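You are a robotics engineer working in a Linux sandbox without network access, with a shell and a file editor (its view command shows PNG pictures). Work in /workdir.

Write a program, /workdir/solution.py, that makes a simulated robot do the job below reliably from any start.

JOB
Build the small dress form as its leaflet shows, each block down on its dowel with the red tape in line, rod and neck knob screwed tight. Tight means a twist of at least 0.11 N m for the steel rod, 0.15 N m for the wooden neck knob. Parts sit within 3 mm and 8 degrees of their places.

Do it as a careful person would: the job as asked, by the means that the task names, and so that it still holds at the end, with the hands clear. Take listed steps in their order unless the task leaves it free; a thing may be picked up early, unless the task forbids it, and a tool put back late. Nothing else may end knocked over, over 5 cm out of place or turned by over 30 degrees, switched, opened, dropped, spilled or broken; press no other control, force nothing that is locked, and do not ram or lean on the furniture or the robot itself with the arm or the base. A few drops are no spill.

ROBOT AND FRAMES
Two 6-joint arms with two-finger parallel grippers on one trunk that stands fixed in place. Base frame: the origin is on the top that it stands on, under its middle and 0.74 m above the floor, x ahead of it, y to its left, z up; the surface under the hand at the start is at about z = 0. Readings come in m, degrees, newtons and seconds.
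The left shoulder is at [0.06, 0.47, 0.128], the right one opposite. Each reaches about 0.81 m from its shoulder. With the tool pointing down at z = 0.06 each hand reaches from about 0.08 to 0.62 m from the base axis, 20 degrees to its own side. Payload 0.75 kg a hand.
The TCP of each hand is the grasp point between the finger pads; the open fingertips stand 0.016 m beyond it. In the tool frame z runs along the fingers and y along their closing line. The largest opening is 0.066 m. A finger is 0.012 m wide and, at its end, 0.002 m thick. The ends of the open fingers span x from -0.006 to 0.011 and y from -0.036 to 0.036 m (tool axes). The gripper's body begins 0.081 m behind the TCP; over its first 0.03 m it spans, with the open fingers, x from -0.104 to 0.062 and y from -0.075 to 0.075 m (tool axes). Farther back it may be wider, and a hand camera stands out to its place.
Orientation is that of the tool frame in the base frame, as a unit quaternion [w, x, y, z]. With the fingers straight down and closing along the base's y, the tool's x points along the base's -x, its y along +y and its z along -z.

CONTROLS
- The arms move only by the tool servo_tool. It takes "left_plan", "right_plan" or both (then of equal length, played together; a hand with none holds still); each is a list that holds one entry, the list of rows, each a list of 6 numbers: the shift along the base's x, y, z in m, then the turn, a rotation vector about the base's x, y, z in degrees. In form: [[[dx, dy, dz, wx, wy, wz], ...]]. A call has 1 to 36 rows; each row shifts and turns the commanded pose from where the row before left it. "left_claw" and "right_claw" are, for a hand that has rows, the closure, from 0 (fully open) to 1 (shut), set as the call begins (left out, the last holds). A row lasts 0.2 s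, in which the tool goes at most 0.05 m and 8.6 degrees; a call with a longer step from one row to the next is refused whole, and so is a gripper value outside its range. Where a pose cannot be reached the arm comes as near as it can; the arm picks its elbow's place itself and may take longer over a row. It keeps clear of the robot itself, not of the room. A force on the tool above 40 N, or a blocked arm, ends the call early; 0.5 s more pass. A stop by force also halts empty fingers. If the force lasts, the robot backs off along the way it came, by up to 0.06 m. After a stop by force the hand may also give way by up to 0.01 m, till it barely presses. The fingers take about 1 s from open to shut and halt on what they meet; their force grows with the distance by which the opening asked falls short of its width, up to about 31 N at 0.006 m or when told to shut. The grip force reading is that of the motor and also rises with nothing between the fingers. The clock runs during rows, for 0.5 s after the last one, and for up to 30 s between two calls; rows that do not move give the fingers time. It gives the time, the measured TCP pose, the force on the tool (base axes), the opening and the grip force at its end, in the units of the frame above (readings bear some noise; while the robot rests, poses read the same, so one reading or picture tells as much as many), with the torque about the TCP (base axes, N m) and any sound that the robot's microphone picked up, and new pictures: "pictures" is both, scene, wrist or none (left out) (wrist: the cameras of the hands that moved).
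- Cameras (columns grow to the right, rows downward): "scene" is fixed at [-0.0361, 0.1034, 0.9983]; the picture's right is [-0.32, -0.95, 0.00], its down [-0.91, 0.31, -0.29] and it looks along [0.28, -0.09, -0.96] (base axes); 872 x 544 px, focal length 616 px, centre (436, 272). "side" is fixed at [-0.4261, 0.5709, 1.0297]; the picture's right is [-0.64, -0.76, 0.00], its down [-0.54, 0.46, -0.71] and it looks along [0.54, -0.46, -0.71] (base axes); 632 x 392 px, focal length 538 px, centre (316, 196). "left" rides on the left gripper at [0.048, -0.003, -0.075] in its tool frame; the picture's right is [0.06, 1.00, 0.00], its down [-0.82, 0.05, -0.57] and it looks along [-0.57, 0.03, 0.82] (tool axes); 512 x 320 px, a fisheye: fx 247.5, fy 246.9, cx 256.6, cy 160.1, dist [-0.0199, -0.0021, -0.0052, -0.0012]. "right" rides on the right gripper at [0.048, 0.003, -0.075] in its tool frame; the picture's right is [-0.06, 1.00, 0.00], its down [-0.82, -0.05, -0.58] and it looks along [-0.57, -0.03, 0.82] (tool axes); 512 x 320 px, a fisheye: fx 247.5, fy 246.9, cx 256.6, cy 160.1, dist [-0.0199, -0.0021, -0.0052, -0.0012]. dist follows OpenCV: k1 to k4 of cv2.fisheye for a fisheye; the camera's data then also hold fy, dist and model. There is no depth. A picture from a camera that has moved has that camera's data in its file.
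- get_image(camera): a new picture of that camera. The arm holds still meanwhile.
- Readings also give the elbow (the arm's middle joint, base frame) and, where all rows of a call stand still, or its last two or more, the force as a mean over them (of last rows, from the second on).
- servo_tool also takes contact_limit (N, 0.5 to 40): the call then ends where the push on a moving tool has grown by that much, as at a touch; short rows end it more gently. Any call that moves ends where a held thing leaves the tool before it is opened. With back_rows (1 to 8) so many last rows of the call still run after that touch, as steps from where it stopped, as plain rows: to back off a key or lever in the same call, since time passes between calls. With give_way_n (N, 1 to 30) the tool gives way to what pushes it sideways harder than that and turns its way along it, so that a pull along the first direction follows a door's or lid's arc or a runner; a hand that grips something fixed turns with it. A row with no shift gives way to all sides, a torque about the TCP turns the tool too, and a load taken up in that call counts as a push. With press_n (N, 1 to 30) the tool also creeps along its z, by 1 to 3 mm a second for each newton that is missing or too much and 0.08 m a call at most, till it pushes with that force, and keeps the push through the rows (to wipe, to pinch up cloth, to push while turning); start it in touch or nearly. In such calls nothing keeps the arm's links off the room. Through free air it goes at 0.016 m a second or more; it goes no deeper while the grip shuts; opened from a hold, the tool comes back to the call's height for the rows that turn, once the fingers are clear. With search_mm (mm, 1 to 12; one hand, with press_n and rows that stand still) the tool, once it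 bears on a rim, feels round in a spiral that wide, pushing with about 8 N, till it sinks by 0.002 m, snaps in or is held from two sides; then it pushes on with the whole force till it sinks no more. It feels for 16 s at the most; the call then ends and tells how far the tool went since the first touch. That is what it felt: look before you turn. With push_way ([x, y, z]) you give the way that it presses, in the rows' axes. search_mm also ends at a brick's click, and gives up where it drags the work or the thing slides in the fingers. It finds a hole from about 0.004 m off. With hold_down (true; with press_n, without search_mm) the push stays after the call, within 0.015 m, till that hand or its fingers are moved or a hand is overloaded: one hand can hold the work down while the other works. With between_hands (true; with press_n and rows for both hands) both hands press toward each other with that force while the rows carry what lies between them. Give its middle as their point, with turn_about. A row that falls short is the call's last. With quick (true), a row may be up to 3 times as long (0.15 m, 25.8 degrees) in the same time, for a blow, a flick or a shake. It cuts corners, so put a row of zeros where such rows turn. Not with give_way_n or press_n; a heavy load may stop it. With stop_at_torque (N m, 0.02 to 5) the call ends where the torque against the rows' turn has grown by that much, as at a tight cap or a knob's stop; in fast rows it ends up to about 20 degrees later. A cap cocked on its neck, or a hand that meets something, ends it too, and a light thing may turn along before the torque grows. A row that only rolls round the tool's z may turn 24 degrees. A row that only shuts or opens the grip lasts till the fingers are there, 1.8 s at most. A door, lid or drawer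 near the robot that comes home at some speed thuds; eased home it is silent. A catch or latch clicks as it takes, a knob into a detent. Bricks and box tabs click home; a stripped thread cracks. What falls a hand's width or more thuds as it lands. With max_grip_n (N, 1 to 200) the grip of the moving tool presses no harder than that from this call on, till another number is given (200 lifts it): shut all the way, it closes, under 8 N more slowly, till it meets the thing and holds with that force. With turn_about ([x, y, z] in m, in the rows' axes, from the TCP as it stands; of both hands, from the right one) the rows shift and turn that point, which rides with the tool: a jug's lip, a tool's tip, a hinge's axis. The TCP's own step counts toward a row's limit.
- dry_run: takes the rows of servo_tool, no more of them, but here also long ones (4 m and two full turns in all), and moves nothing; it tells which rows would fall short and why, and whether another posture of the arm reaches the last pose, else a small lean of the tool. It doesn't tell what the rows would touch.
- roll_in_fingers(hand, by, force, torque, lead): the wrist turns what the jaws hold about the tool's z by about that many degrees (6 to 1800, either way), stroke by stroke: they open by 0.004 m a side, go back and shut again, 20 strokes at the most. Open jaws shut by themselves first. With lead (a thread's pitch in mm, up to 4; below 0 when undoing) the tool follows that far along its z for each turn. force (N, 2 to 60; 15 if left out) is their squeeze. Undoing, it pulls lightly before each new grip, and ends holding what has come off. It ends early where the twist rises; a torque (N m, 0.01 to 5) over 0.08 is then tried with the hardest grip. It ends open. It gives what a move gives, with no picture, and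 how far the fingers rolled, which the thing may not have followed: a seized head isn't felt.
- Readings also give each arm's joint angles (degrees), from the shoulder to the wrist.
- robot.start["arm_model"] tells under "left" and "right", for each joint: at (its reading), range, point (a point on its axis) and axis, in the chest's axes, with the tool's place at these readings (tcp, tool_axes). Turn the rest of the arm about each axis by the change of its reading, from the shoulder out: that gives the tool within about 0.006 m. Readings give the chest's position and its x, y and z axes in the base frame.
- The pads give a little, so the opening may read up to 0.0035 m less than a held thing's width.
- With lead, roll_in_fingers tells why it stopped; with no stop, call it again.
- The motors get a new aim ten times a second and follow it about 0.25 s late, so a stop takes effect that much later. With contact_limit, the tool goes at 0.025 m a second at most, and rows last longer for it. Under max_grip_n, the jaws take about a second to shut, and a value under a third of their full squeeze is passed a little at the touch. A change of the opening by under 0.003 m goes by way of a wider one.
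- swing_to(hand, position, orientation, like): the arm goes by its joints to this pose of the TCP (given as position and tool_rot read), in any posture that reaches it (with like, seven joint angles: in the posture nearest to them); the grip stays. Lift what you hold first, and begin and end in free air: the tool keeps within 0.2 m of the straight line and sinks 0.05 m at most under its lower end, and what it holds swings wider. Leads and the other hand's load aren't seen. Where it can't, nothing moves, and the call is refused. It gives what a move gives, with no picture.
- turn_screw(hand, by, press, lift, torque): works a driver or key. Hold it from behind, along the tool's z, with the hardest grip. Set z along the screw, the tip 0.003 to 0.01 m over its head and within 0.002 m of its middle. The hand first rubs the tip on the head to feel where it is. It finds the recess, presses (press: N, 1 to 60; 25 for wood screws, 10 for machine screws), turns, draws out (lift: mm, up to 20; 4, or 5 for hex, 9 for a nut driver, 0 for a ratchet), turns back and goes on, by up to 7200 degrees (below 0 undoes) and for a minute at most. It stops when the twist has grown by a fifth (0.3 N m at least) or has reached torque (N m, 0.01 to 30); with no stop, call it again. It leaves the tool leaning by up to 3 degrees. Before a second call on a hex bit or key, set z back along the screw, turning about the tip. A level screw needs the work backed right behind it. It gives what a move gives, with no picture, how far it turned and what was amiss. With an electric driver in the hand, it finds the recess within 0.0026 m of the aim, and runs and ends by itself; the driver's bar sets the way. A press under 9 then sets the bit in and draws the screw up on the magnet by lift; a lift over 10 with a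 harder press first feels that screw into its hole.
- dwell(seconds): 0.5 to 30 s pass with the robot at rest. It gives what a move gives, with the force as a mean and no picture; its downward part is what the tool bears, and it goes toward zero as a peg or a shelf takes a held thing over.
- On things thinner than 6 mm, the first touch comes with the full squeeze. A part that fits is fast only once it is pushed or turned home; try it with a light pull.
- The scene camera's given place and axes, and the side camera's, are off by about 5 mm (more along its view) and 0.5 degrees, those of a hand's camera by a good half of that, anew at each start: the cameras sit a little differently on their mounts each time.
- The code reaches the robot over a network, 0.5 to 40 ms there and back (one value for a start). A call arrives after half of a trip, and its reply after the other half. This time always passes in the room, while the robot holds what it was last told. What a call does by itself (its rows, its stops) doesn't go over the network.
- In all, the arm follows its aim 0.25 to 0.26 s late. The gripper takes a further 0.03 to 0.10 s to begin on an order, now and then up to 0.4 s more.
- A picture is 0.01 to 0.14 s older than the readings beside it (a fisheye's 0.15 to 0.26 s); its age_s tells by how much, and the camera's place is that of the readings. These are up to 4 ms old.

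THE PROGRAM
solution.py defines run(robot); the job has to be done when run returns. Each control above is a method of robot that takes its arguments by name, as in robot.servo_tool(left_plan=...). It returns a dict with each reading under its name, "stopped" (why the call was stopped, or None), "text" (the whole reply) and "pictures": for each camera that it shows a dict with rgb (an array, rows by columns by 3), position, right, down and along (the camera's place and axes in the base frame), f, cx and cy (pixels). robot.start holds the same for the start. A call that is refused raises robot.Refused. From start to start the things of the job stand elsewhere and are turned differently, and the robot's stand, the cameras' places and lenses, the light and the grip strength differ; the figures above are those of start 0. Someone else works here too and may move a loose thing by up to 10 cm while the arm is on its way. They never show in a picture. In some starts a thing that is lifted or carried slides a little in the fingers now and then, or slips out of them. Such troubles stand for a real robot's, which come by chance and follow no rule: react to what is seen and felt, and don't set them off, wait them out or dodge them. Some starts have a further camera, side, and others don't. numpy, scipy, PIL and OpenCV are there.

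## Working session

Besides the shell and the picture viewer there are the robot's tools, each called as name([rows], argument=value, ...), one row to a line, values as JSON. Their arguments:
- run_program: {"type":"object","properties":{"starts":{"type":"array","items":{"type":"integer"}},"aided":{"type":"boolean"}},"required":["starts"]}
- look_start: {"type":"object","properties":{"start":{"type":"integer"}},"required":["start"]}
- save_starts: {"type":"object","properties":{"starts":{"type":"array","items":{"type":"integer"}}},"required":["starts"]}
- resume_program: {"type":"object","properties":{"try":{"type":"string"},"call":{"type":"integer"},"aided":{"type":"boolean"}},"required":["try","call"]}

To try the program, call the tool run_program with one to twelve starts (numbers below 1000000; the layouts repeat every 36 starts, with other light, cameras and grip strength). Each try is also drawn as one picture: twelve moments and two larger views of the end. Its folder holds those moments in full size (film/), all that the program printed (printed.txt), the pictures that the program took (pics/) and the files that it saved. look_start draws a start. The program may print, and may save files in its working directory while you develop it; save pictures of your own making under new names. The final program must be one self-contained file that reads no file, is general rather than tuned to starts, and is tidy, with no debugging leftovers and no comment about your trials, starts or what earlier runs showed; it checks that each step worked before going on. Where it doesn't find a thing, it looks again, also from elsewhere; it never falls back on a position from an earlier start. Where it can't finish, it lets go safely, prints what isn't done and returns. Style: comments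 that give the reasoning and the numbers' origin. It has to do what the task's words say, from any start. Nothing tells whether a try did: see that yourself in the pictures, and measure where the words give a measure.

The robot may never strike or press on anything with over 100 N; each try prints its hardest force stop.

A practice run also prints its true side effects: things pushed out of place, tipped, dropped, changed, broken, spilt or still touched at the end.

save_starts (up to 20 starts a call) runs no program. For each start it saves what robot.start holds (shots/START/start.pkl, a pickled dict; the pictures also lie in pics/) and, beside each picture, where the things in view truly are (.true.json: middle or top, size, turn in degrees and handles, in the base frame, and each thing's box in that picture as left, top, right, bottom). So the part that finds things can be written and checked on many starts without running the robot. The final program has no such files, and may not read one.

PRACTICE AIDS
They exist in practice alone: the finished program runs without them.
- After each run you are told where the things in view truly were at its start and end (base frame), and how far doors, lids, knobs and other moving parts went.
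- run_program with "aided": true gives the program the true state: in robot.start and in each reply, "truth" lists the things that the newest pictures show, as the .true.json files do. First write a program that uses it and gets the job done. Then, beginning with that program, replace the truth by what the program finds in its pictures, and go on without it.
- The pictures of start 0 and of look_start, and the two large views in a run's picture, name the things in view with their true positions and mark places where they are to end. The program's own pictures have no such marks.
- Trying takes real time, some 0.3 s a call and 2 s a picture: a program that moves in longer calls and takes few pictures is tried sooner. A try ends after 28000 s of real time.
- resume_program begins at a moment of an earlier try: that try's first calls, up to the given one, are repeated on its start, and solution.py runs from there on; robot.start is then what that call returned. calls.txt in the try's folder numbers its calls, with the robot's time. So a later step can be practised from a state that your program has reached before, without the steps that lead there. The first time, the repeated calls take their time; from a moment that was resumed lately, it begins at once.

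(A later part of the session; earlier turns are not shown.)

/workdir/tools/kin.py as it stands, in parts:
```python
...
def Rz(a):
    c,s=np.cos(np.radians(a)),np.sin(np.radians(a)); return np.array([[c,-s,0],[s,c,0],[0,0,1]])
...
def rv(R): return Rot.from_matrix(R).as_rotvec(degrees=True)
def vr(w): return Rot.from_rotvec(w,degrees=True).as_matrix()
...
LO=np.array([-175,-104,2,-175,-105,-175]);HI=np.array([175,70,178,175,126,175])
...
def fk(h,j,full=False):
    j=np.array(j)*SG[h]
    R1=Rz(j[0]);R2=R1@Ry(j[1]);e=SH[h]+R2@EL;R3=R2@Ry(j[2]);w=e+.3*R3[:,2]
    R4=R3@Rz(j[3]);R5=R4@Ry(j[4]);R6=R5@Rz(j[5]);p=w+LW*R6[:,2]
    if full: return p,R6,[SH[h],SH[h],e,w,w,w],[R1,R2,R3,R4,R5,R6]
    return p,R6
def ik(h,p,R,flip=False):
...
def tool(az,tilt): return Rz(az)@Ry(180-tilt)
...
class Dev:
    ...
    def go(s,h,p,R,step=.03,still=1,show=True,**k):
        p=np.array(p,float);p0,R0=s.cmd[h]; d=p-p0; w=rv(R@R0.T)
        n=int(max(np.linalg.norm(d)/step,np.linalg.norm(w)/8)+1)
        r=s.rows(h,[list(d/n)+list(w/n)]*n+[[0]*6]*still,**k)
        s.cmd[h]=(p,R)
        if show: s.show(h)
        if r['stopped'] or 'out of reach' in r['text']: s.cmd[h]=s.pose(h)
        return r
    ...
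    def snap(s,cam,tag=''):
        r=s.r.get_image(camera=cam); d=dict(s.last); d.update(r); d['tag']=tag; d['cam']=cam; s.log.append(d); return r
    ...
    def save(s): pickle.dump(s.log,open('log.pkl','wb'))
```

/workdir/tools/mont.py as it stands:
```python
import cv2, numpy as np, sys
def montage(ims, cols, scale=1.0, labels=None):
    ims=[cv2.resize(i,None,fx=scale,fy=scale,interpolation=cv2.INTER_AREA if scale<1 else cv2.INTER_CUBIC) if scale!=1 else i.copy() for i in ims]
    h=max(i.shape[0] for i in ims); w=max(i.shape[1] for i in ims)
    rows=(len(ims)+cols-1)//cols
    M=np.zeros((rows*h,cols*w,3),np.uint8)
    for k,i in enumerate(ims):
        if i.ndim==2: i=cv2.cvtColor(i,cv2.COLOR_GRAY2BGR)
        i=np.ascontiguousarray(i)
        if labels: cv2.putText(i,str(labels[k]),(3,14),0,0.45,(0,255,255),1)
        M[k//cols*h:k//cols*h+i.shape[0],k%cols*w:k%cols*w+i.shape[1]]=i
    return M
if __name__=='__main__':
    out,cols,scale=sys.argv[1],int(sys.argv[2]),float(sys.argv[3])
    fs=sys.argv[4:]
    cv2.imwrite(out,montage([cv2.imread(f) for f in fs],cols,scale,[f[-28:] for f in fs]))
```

View /workdir/v/a.png

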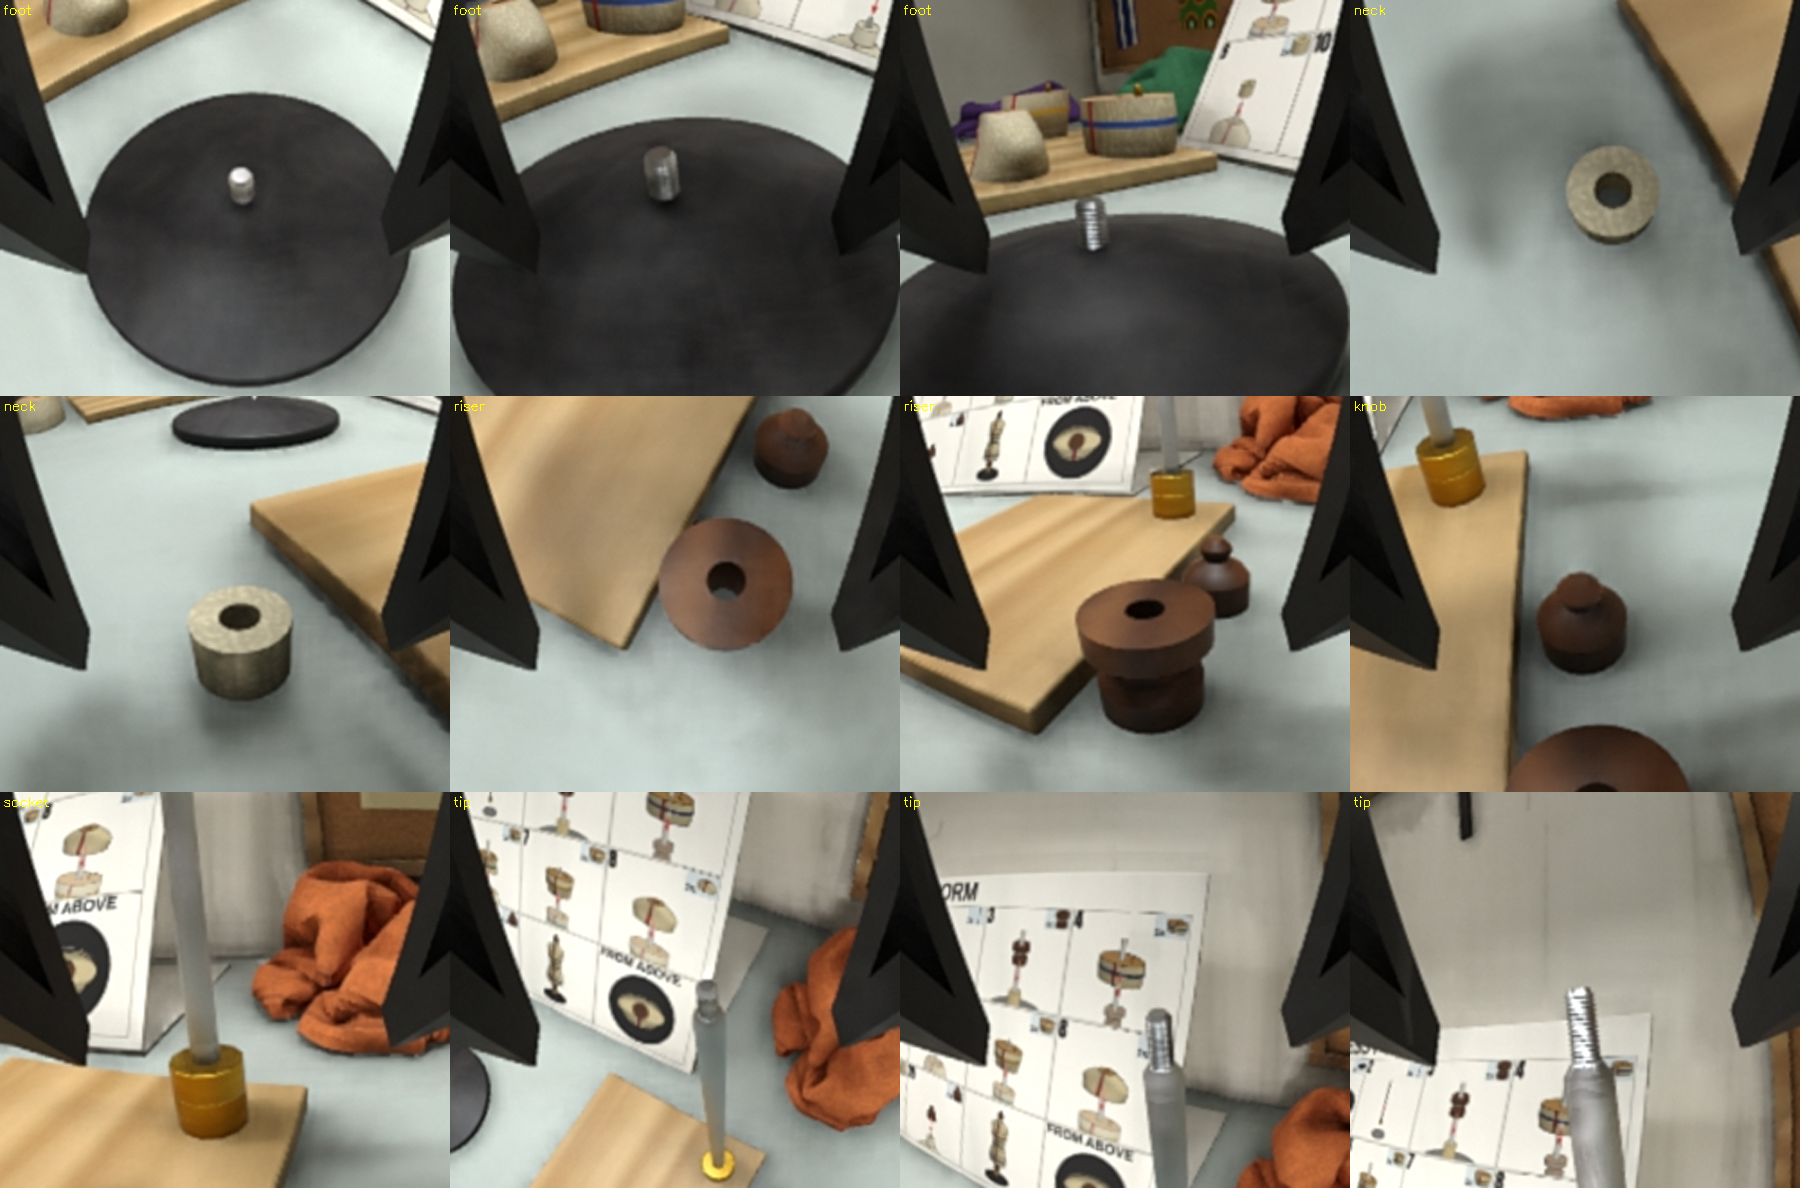

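View /workdir/v/b.png

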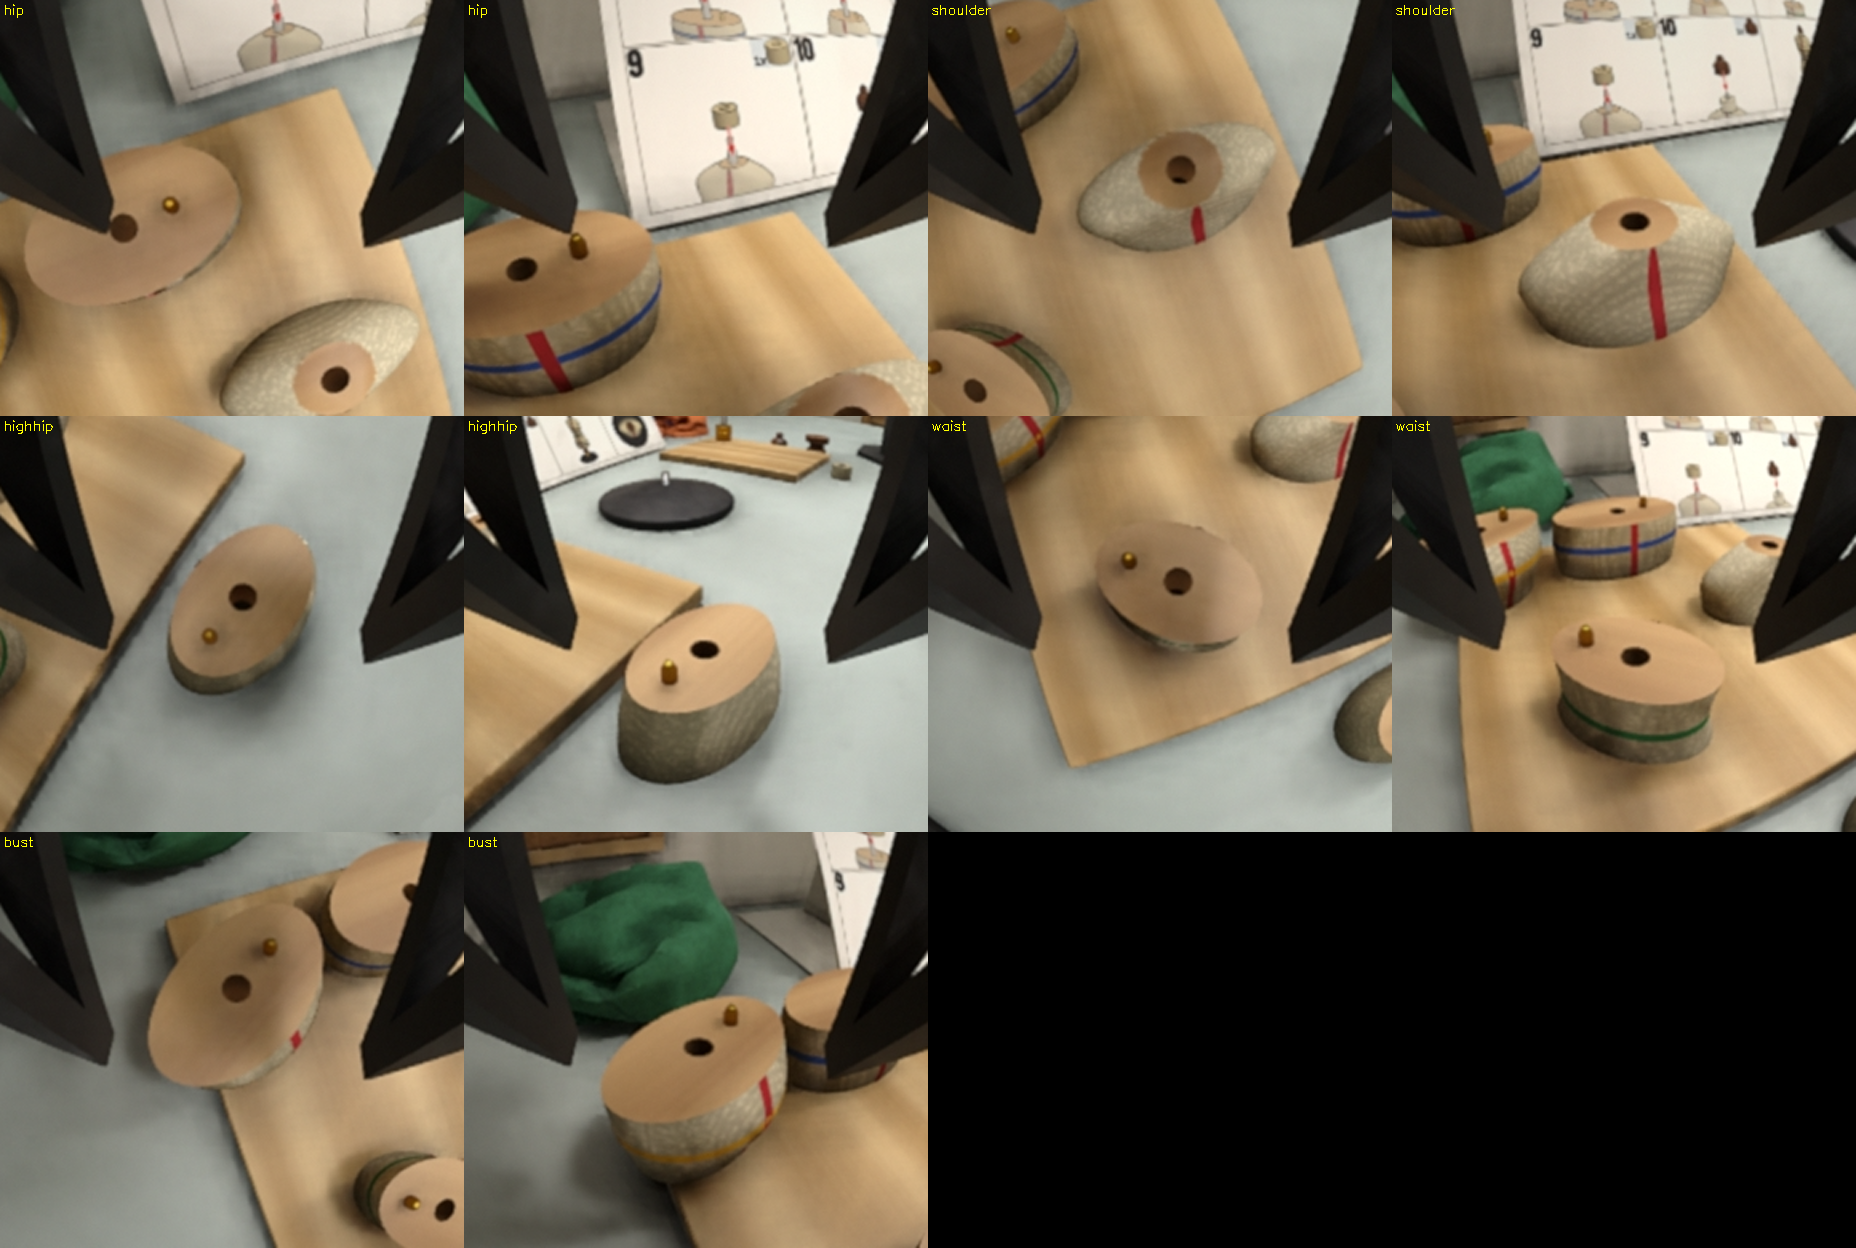

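View /workdir/v/c.png

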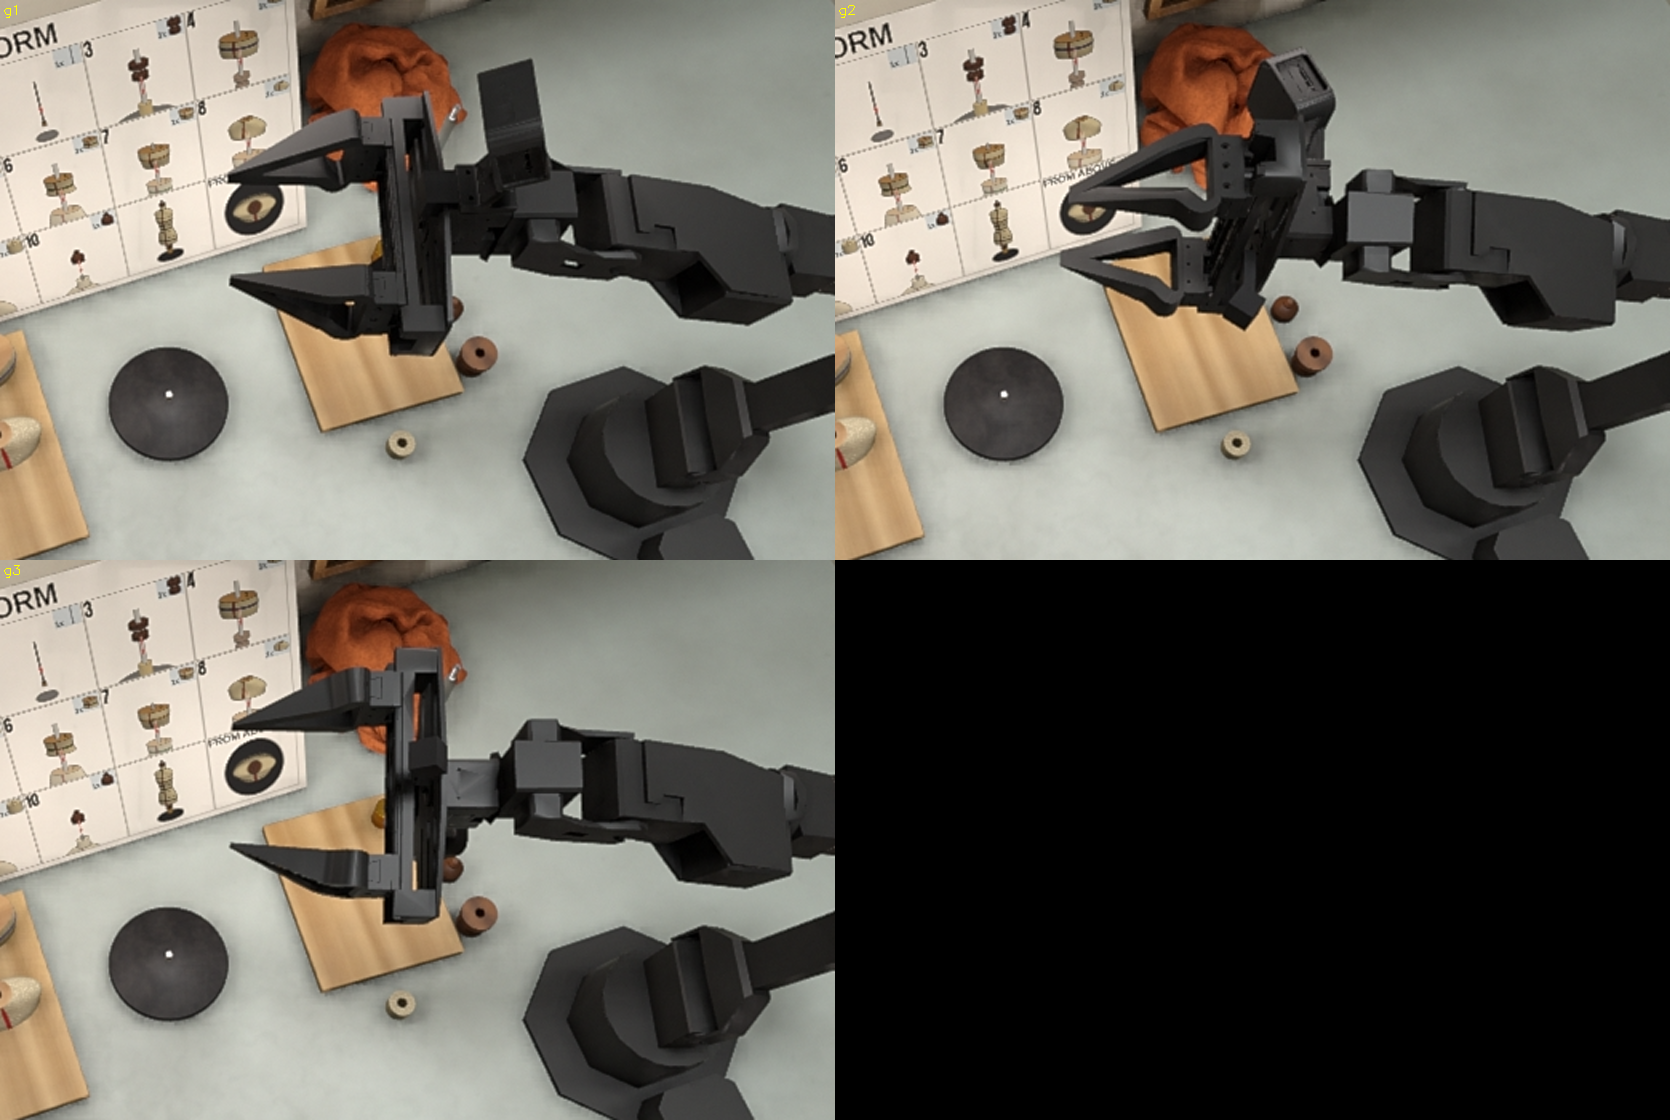

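```bash
cd /workdir; cat > tools/cam.py <<'E'
import numpy as np, cv2, pickle, json, glob
def camR(p): return np.array([p['right'],p['down'],p['along']]).T
def proj_c(p,X):
    if p.get('model')=='fisheye':
        r=np.hypot(X[...,0],X[...,1])+1e-12; t=np.arctan2(r,X[...,2]); k=p['dist']; t2=t*t
        d=t*(1+t2*(k[0]+t2*(k[1]+t2*(k[2]+t2*k[3]))))/r
        return np.stack([p['f']*X[...,0]*d+p['cx'],p['fy']*X[...,1]*d+p['cy']],-1)
    return np.stack([p['f']*X[...,0]/X[...,2]+p['cx'],p['f']*X[...,1]/X[...,2]+p['cy']],-1)
def proj(p,X): return proj_c(p,(np.asarray(X)-p['position'])@camR(p))
def ray_c(p,uv):
    uv=np.asarray(uv,float)
    x=(uv[...,0]-p['cx'])/p['f'];y=(uv[...,1]-p['cy'])/p.get('fy',p['f'])
    if p.get('model')=='fisheye':
        d=np.hypot(x,y)+1e-12;t=d.copy();k=p['dist']
        for i in range(8): t2=t*t;t=d/(1+t2*(k[0]+t2*(k[1]+t2*(k[2]+t2*k[3]))))
        return np.stack([x/d*np.sin(t),y/d*np.sin(t),np.cos(t)],-1)
    v=np.stack([x,y,np.ones_like(x)],-1);return v/np.linalg.norm(v,axis=-1,keepdims=True)
def ray(p,uv): return ray_c(p,uv)@camR(p).T
def tri(os,ds):
    A=sum(np.eye(3)-np.outer(d,d) for d in ds);b=sum((np.eye(3)-np.outer(d,d))@o for o,d in zip(os,ds));return np.linalg.solve(A,b)
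def shot(s): return pickle.load(open(f'/workdir/shots/{s}/start.pkl','rb'))
def truth(s):
    T={}
    for f in glob.glob(f'/workdir/shots/{s}/pics/*.true.json'):
        for th in json.load(open(f))['things']: T[th['name']]=th
    return T
E
python3 - <<'E'
import sys; sys.path.insert(0,'tools')
from cam import *
from mont import montage
P={s:shot(s)['pictures']['scene'] for s in range(7)}
def T(obs): return tri([P[s]['position'] for s in obs],[ray(P[s],uv) for s,uv in obs.items()]).round(3)
print('led',T({2:(491,416),3:(787,366),5:(752,371),0:(714,477),6:(782,70)}))
def on(s,uv,z): 
    d=ray(P[s],uv);o=P[s]['position'];return (o+d*(z-o[2])/d[2]).round(3)
print('pole base',on(1,(410,474),0.01),on(1,(410,436),0.01),on(1,(371,474),0.01),on(3,(520,334),0.01))
print('leaflet bottom',on(2,(366,147),0),on(2,(573,195),0),on(4,(339,190),0))
print('arm base',on(3,(232,329),0.01),on(3,(295,346),0.01),on(3,(250,266),0.01))
print('wall foot',on(2,(660,118),0),on(3,(100,58),0),on(1,(800,138),0))
import pickle
L=pickle.load(open('runs/005_start0/log.pkl','rb'))
for d in L[15:19]: print(d['tag'],[ (t['name'],t['centre']) for t in d['truth'] if t['name']=='hip block'])
cv2.imwrite('v/a.png',montage([shot(s)['pictures']['side']['rgb'][...,::-1] for s in (2,5,6,9,17,22)],3,1))
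for s in range(36):
    t=truth(s);print(s,t['dress form leaflet']['centre'][:2],t['dress form leaflet']['yaw'],end=' | ')
E
```

```text
led [-0.087 -0.015  0.699]
pole base [-0.002  0.005  0.01 ] [0.048 0.015 0.01 ] [-0.012  0.057  0.01 ] [0.005 0.001 0.01 ]
leaflet bottom [0.396 0.288 0.   ] [ 0.384 -0.152  0.   ] [0.44 0.27 0.  ]
arm base [0.059 0.469 0.01 ] [0.021 0.368 0.01 ] [0.162 0.436 0.01 ]
wall foot [ 0.593 -0.304  0.   ] [0.578 0.696 0.   ] [ 0.63  -0.504  0.   ]
g2 [('hip block', [0.376, 0.145, 0.035])]
g3 [('hip block', [0.376, 0.145, 0.035])]
hip [('hip block', [0.37, 0.208, 0.035])]
hip [('hip block', [0.37, 0.212, 0.035])]
0 [0.525, -0.045] -90.0 | 1 [0.528, 0.007] -90.0 | 2 [0.475, 0.055] -90.0 | 3 [0.478, 0.016] -92.0 | 4 [0.525, 0.055] -90.0 | 5 [0.425, 0.005] -90.0 | 6 [0.428, 0.01] -89.0 | 7 [0.475, -0.045] -90.0 | 8 [0.483, -0.041] -91.0 | 9 [0.475, -0.145] -90.0 | 10 [0.475, 0.005] -90.0 | 11 [0.475, 0.005] -90.0 | 12 [0.475, 0.005] -90.0 | 13 [0.536, -0.119] -90.0 | 14 [0.525, -0.045] -90.0 | 15 [0.527, -0.121] -91.0 | 16 [0.571, 0.028] -90.0 | Traceback (most recent call last):
  File "<stdin>", line 18, in <module>
KeyError: 'dress form leaflet'
```

View /workdir/v/a.png

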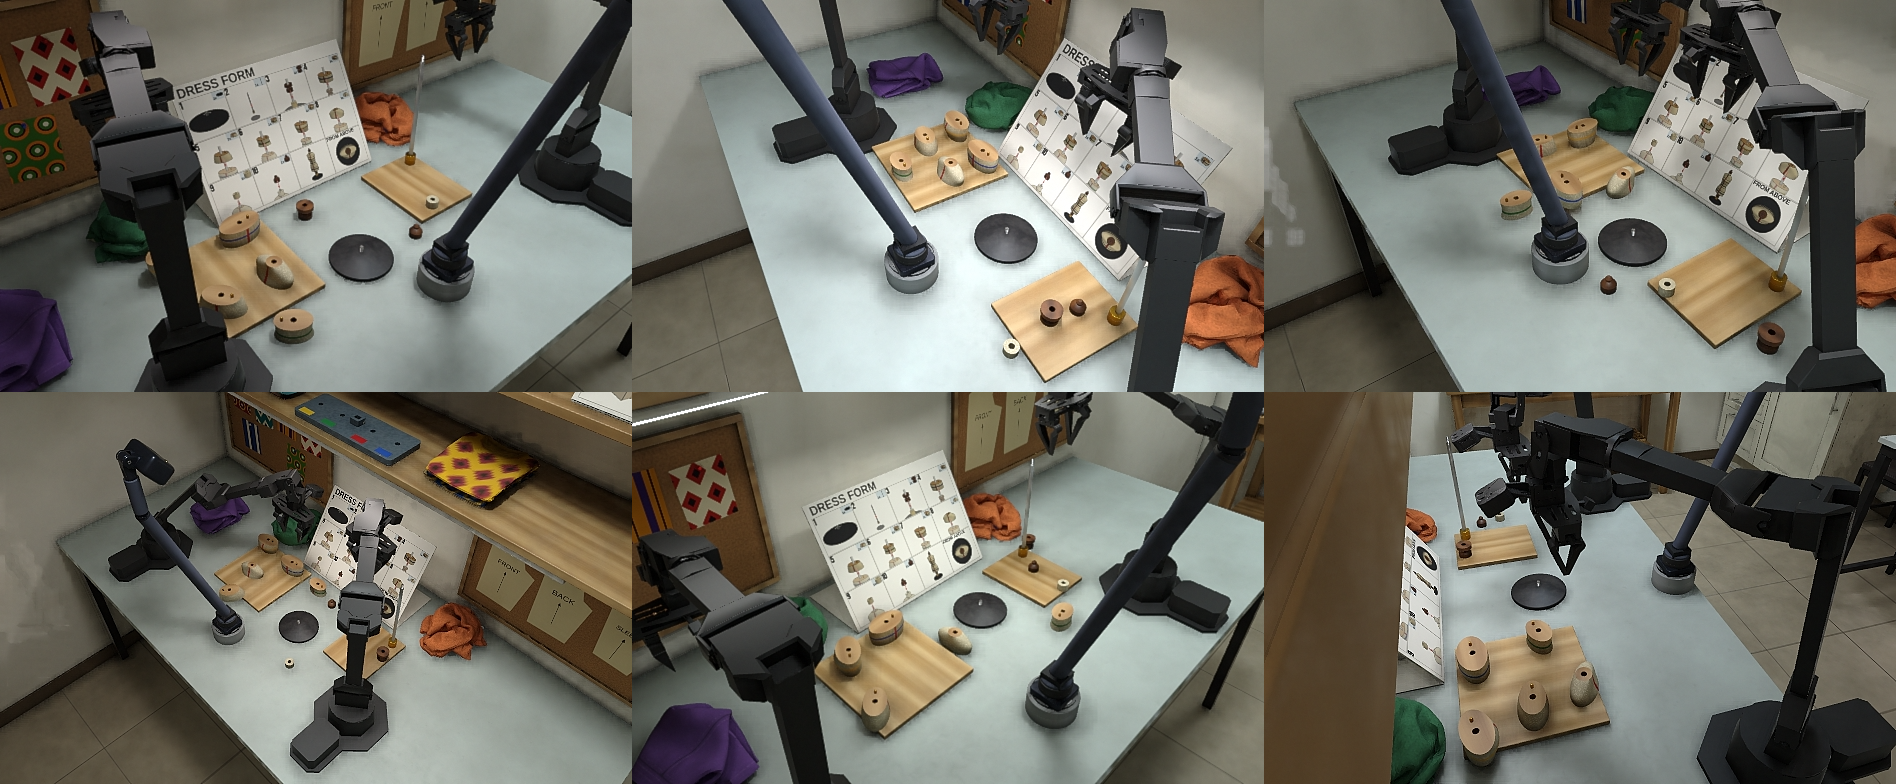

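```bash
cd /workdir
cat > tools/col.py <<'E'
from kin import *
def hand_balls(w=.066):
    B=[]
    for s in(-1,1):
        B+=[(.002,s*(w/2+.002),.01,.007),(.002,s*(w/2+.004),-.005,.009)]
        for x in(-1,1): B+=[(x*.009,s*(w/2+.008),-.022,.01),(x*.015,s*(w/2+.012),-.04,.013),(x*.02,s*(w/2+.015),-.06,.016)]
    for y in(-.06,-.03,0,.03,.06):
        for x in(-.018,.018): B.append((x,y,-.098,.02))
    B+=[(.052,0,-.083,.014),(-.087,0,-.118,.032),(-.05,0,-.14,.03),(0,0,-.14,.035),(0,0,-.17,.04),(0,0,-.2,.04)]
    return np.array(B)
def balls(h,j):
    p,R,P,Rs=fk(h,j,True);B=hand_balls()
    C=[np.c_[p+B[:,:3]@R.T,B[:,3]]]
    C.append([[*(P[2]+t*(P[3]-P[2])),.04] for t in np.linspace(0,1,9)])
    return np.vstack(C)
E
cat > solution.py <<'E'
import sys; sys.path.insert(0,'/workdir/tools')
from col import *
def run(robot):
    sys.stdout=open('out.txt','w')
    D=Dev(robot); rng=np.random.default_rng(1)
    rod=np.array(D.truth('steel rod')['centre']); lx=D.truth('dress form leaflet')['centre'][0]-.095
    def ok(h,p,R):
        j=ik(h,p,R)
        if j is None or (j<LO+6).any() or (j>HI-6).any() or j[4]<20 or j[2]<30: return False
        B=balls(h,j);c=B[:,:3];r=B[:,3]
        if (c[:,2]-r<.085).any(): return False
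        if ((c[:,2]+r>.56)&(c[:,0]+r>lx-.1)).any(): return False
        if (np.hypot(np.hypot(*(c[:,:2]-rod[:2]).T),np.maximum(c[:,2]-.286,0))-r<.015).any(): return False
        if (c[:,0]+r>lx+np.minimum(c[:,2],.26)*.45-.02).any(): return False
        if (np.hypot(c[:,0],c[:,1])-r<.06).any(): return False
        return True
    def path(h,p,R):
        p0,R0=D.cmd[h];w=rv(R@R0.T)
        return all(ok(h,p0+t*(p-p0),vr(w*t)@R0) for t in np.linspace(.04,1,25))
    D.go('left',[.3,.5,.25],tool(0,0))
    for h in('right','left'):
        s=1 if h=='right' else -1;n=0
        while n<36:
            p=np.array([rng.uniform(.14,.36),s*rng.uniform(-.22,.08),rng.uniform(.1,.33)])
            R=tool(s*rng.uniform(-20,80),rng.uniform(-15,55))@Rz(rng.uniform(-60,60)*(rng.random()<.4))
            if not ok(h,p,R) or not path(h,p,R): continue
            D.go(h,p,R,still=3);D.snap(h);D.log[-1]['cmd']=D.cmd[h];n+=1
        if h=='right':
            for k in range(500):
                p=np.array([rng.uniform(.2,.36),rng.uniform(-.22,-.05),rng.uniform(.3,.4)]);R=tool(50,30)
                if path(h,p,R): break
            D.go(h,p,R);D.go(h,[.3,-.2,.38],tool(40,30));D.go(h,[.33,-.5,.38],tool(0,30))
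        else: D.go(h,[.3,.15,.3],tool(-40,20)); D.go('left',[.3,.5,.25],tool(0,0))
    D.snap('scene')
    D.save(); sys.stdout.flush()
E
```

```text
(no output)
```

run_program(starts=[0,5,20], aided=true)

```text
start 0: the program ran to its end; ended at 212 s after 151 calls; force stops 0; side effects: none; picture: runs/006_start0/film.png
truly, at the start (base frame, m): dress form foot middle [0.28, -0.038, 0.017], turned 119.0 degrees; turned wooden riser middle [0.219, -0.362, 0.016], turned 57.0 degrees; hip block middle [0.376, 0.145, 0.035], turned -84.0 degrees; high hip block middle [0.13, 0.154, 0.02], turned 83.0 degrees; waist block middle [0.23, 0.251, 0.034], turned 48.0 degrees; bust block middle [0.347, 0.303, 0.039], turned -58.0 degrees; shoulder block middle [0.289, 0.143, 0.031], turned -87.0 degrees; neck piece middle [0.157, -0.251, 0.009], turned 31.0 degrees; steel rod middle [0.361, -0.317, 0.149], turned 87.0 degrees; wooden neck knob middle [0.283, -0.364, 0.015], turned -55.0 degrees; dress form leaflet middle [0.525, -0.045, 0.133], turned -90.0 degrees; block board middle [0.29, 0.205, 0.006], turned -90.0 degrees; stem board middle [0.294, -0.264, 0.012], turned -93.0 degrees; green t-shirt middle [0.533, 0.304, 0.029], its own corners (two of the hem, then the upper outer ends) [[0.553, 0.352, 0.002], [0.547, 0.286, 0.001], [0.553, 0.218, 0.001], [0.495, 0.369, 0.001]], the middle of its top edge [0.518, 0.249, 0.022], 20% lying open; folded brown shorts middle [0.482, 0.281, 0.627], turned -91.0 degrees; folded teal shorts middle [0.485, 0.278, 0.643], turned -89.0 degrees
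truly, at the end (base frame, m): dress form foot middle [0.28, -0.038, 0.017], turned 119.0 degrees; turned wooden riser middle [0.219, -0.362, 0.016], turned 57.0 degrees; hip block middle [0.376, 0.145, 0.035], turned -84.0 degrees; high hip block middle [0.13, 0.154, 0.02], turned 83.0 degrees; waist block middle [0.23, 0.251, 0.034], turned 48.0 degrees; bust block middle [0.347, 0.303, 0.039], turned -58.0 degrees; shoulder block middle [0.289, 0.143, 0.031], turned -87.0 degrees; neck piece middle [0.157, -0.251, 0.009], turned 31.0 degrees; steel rod middle [0.361, -0.317, 0.149], turned 87.0 degrees; wooden neck knob middle [0.283, -0.364, 0.015], turned -55.0 degrees; purple shorts middle [0.365, 0.584, 0.022], its own corners (two of the hem, then the upper outer ends) [[0.342, 0.528, 0.002], [0.347, 0.637, 0.001], [0.37, 0.631, 0.015], [0.392, 0.623, 0.001]], the middle of its top edge [0.349, 0.67, 0.024], 29% lying open; green t-shirt middle [0.533, 0.304, 0.029], its own corners (two of the hem, then the upper outer ends) [[0.553, 0.352, 0.002], [0.547, 0.286, 0.001], [0.553, 0.218, 0.001], [0.495, 0.369, 0.001]], the middle of its top edge [0.518, 0.249, 0.022], 20% lying open; block board middle [0.29, 0.205, 0.006], turned -90.0 degrees; orange t-shirt middle [0.543, -0.394, 0.029], its own corners (two of the hem, then the upper outer ends) [[0.523, -0.442, 0.002], [0.529, -0.376, 0.001], [0.523, -0.308, 0.001], [0.581, -0.459, 0.001]], the middle of its top edge [0.558, -0.339, 0.022], 20% lying open

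start 5: the simulator could not run this start; take another

start 20: the program ran to its end; ended at 213 s after 151 calls; force stops 0; side effects: none; picture: runs/006_start20/film.png
truly, at the start (base frame, m): dress form foot middle [0.285, 0.05, 0.017], turned 26.0 degrees; turned wooden riser middle [0.258, -0.145, 0.028], turned -76.0 degrees; hip block middle [0.376, 0.245, 0.035], turned -84.0 degrees; high hip block middle [0.207, 0.346, 0.032], turned -73.0 degrees; waist block middle [0.205, 0.245, 0.034], turned -78.0 degrees; bust block middle [0.385, 0.394, 0.039], turned 73.0 degrees; shoulder block middle [0.289, 0.243, 0.031], turned -87.0 degrees; neck piece middle [0.159, -0.078, 0.009], turned 48.0 degrees; steel rod middle [0.36, -0.215, 0.149], turned 90.0 degrees; wooden neck knob middle [0.137, -0.179, 0.015], turned 176.0 degrees; block board middle [0.29, 0.305, 0.006], turned -90.0 degrees; orange t-shirt middle [0.543, -0.294, 0.029], its own corners (two of the hem, then the upper outer ends) [[0.523, -0.342, 0.002], [0.529, -0.276, 0.001], [0.523, -0.208, 0.001], [0.581, -0.359, 0.001]], the middle of its top edge [0.558, -0.239, 0.022], 20% lying open; green t-shirt middle [0.533, 0.404, 0.029], its own corners (two of the hem, then the upper outer ends) [[0.553, 0.452, 0.002], [0.547, 0.386, 0.001], [0.553, 0.318, 0.001], [0.495, 0.469, 0.001]], the middle of its top edge [0.518, 0.349, 0.022], 20% lying open; dress form leaflet middle [0.527, 0.036, 0.133], turned -89.0 degrees; stem board middle [0.29, -0.165, 0.012], turned -90.0 degrees; purple shorts middle [0.365, 0.684, 0.022], its own corners (two of the hem, then the upper outer ends) [[0.342, 0.628, 0.002], [0.347, 0.737, 0.001], [0.37, 0.731, 0.015], [0.392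, 0.723, 0.001]], the middle of its top edge [0.349, 0.77, 0.024], 29% lying open
truly, at the end (base frame, m): dress form foot middle [0.285, 0.05, 0.017], turned 26.0 degrees; turned wooden riser middle [0.258, -0.145, 0.028], turned -76.0 degrees; hip block middle [0.376, 0.245, 0.035], turned -84.0 degrees; high hip block middle [0.207, 0.346, 0.032], turned -73.0 degrees; waist block middle [0.205, 0.245, 0.034], turned -78.0 degrees; bust block middle [0.385, 0.394, 0.039], turned 73.0 degrees; shoulder block middle [0.289, 0.243, 0.031], turned -87.0 degrees; neck piece middle [0.159, -0.078, 0.009], turned 48.0 degrees; steel rod middle [0.36, -0.215, 0.149], turned 90.0 degrees; wooden neck knob middle [0.137, -0.179, 0.015], turned 176.0 degrees; purple shorts middle [0.365, 0.684, 0.022], its own corners (two of the hem, then the upper outer ends) [[0.342, 0.628, 0.002], [0.347, 0.737, 0.001], [0.37, 0.731, 0.015], [0.392, 0.723, 0.001]], the middle of its top edge [0.349, 0.77, 0.024], 29% lying open; block board middle [0.29, 0.305, 0.006], turned -90.0 degrees; green t-shirt middle [0.533, 0.404, 0.029], its own corners (two of the hem, then the upper outer ends) [[0.553, 0.452, 0.002], [0.547, 0.386, 0.001], [0.553, 0.318, 0.001], [0.495, 0.469, 0.001]], the middle of its top edge [0.518, 0.349, 0.022], 20% lying open
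```

```bash
cd /workdir; for R in $(ls -d runs/* | tail -3); do echo $R; grep -v "None [0-9.]* $" $R/out.txt | cut -c1-250; done
```

```text
runs/006_start0
runs/006_start20
runs/006_start5
```

```bash
cd /workdir; ls -la --time-style=full-iso runs/006_start5 runs/006_start0/log.pkl runs/006_start20/log.pkl runs/006_start0/solution.py runs/006_start20/solution.py; cat runs/006_start5/out.txt | head; ls runs/006_start5/pics; ps aux | grep -c python; ps aux --sort=-%cpu | head -5 | cut -c1-200
```

```text
-rw-r--r-- 1 agent agent 37144332 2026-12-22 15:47:35.246024136 +0000 runs/006_start0/log.pkl
-rw-r--r-- 1 agent agent     1831 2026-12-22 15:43:43.236696292 +0000 runs/006_start0/solution.py
-rw-r--r-- 1 agent agent 37130951 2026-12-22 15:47:40.806024371 +0000 runs/006_start20/log.pkl
-rw-r--r-- 1 agent agent     1831 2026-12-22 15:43:43.118169558 +0000 runs/006_start20/solution.py

runs/006_start5:
total 20
drwxr-xr-x 4 agent agent 4096 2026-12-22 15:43:45.022014426 +0000 .
drwxr-xr-x 8 agent agent 4096 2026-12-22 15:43:44.118014388 +0000 ..
drwxr-xr-x 2 agent agent 4096 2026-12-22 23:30:27.272238028 +0000 .link
-rw-r--r-- 1 agent agent    0 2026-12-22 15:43:45.018014426 +0000 out.txt
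drwxr-xr-x 2 agent agent 4096 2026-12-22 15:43:44.662562382 +0000 pics
-rw-r--r-- 1 agent agent    0 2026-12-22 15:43:44.616743000 +0000 printed.txt
-rw-r--r-- 1 agent agent 1831 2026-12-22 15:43:44.123772057 +0000 solution.py
000_left.json
000_left.png
000_right.json
000_right.png
000_scene.json
000_scene.png
000_side.json
000_side.png
2
USER       PID %CPU %MEM    VSZ   RSS TTY      STAT START   TIME COMMAND
root      1431  0.3  0.0      0     0 ?        I    23:30   0:00 [kworker/0:1-cgroup_pidlist_destroy]
root         1  0.2  0.3  65056 12676 ?        S<Ll 15:26   0:59 /process_api --firecracker-init --addr 0.0.0.0:2024 --max-ws-buffer-size 32768 --block-local-connections --log-vsock-port 5002 --contro
root      1499  0.1  0.0      0     0 ?        I    23:30   0:00 [kdamond.0]
```

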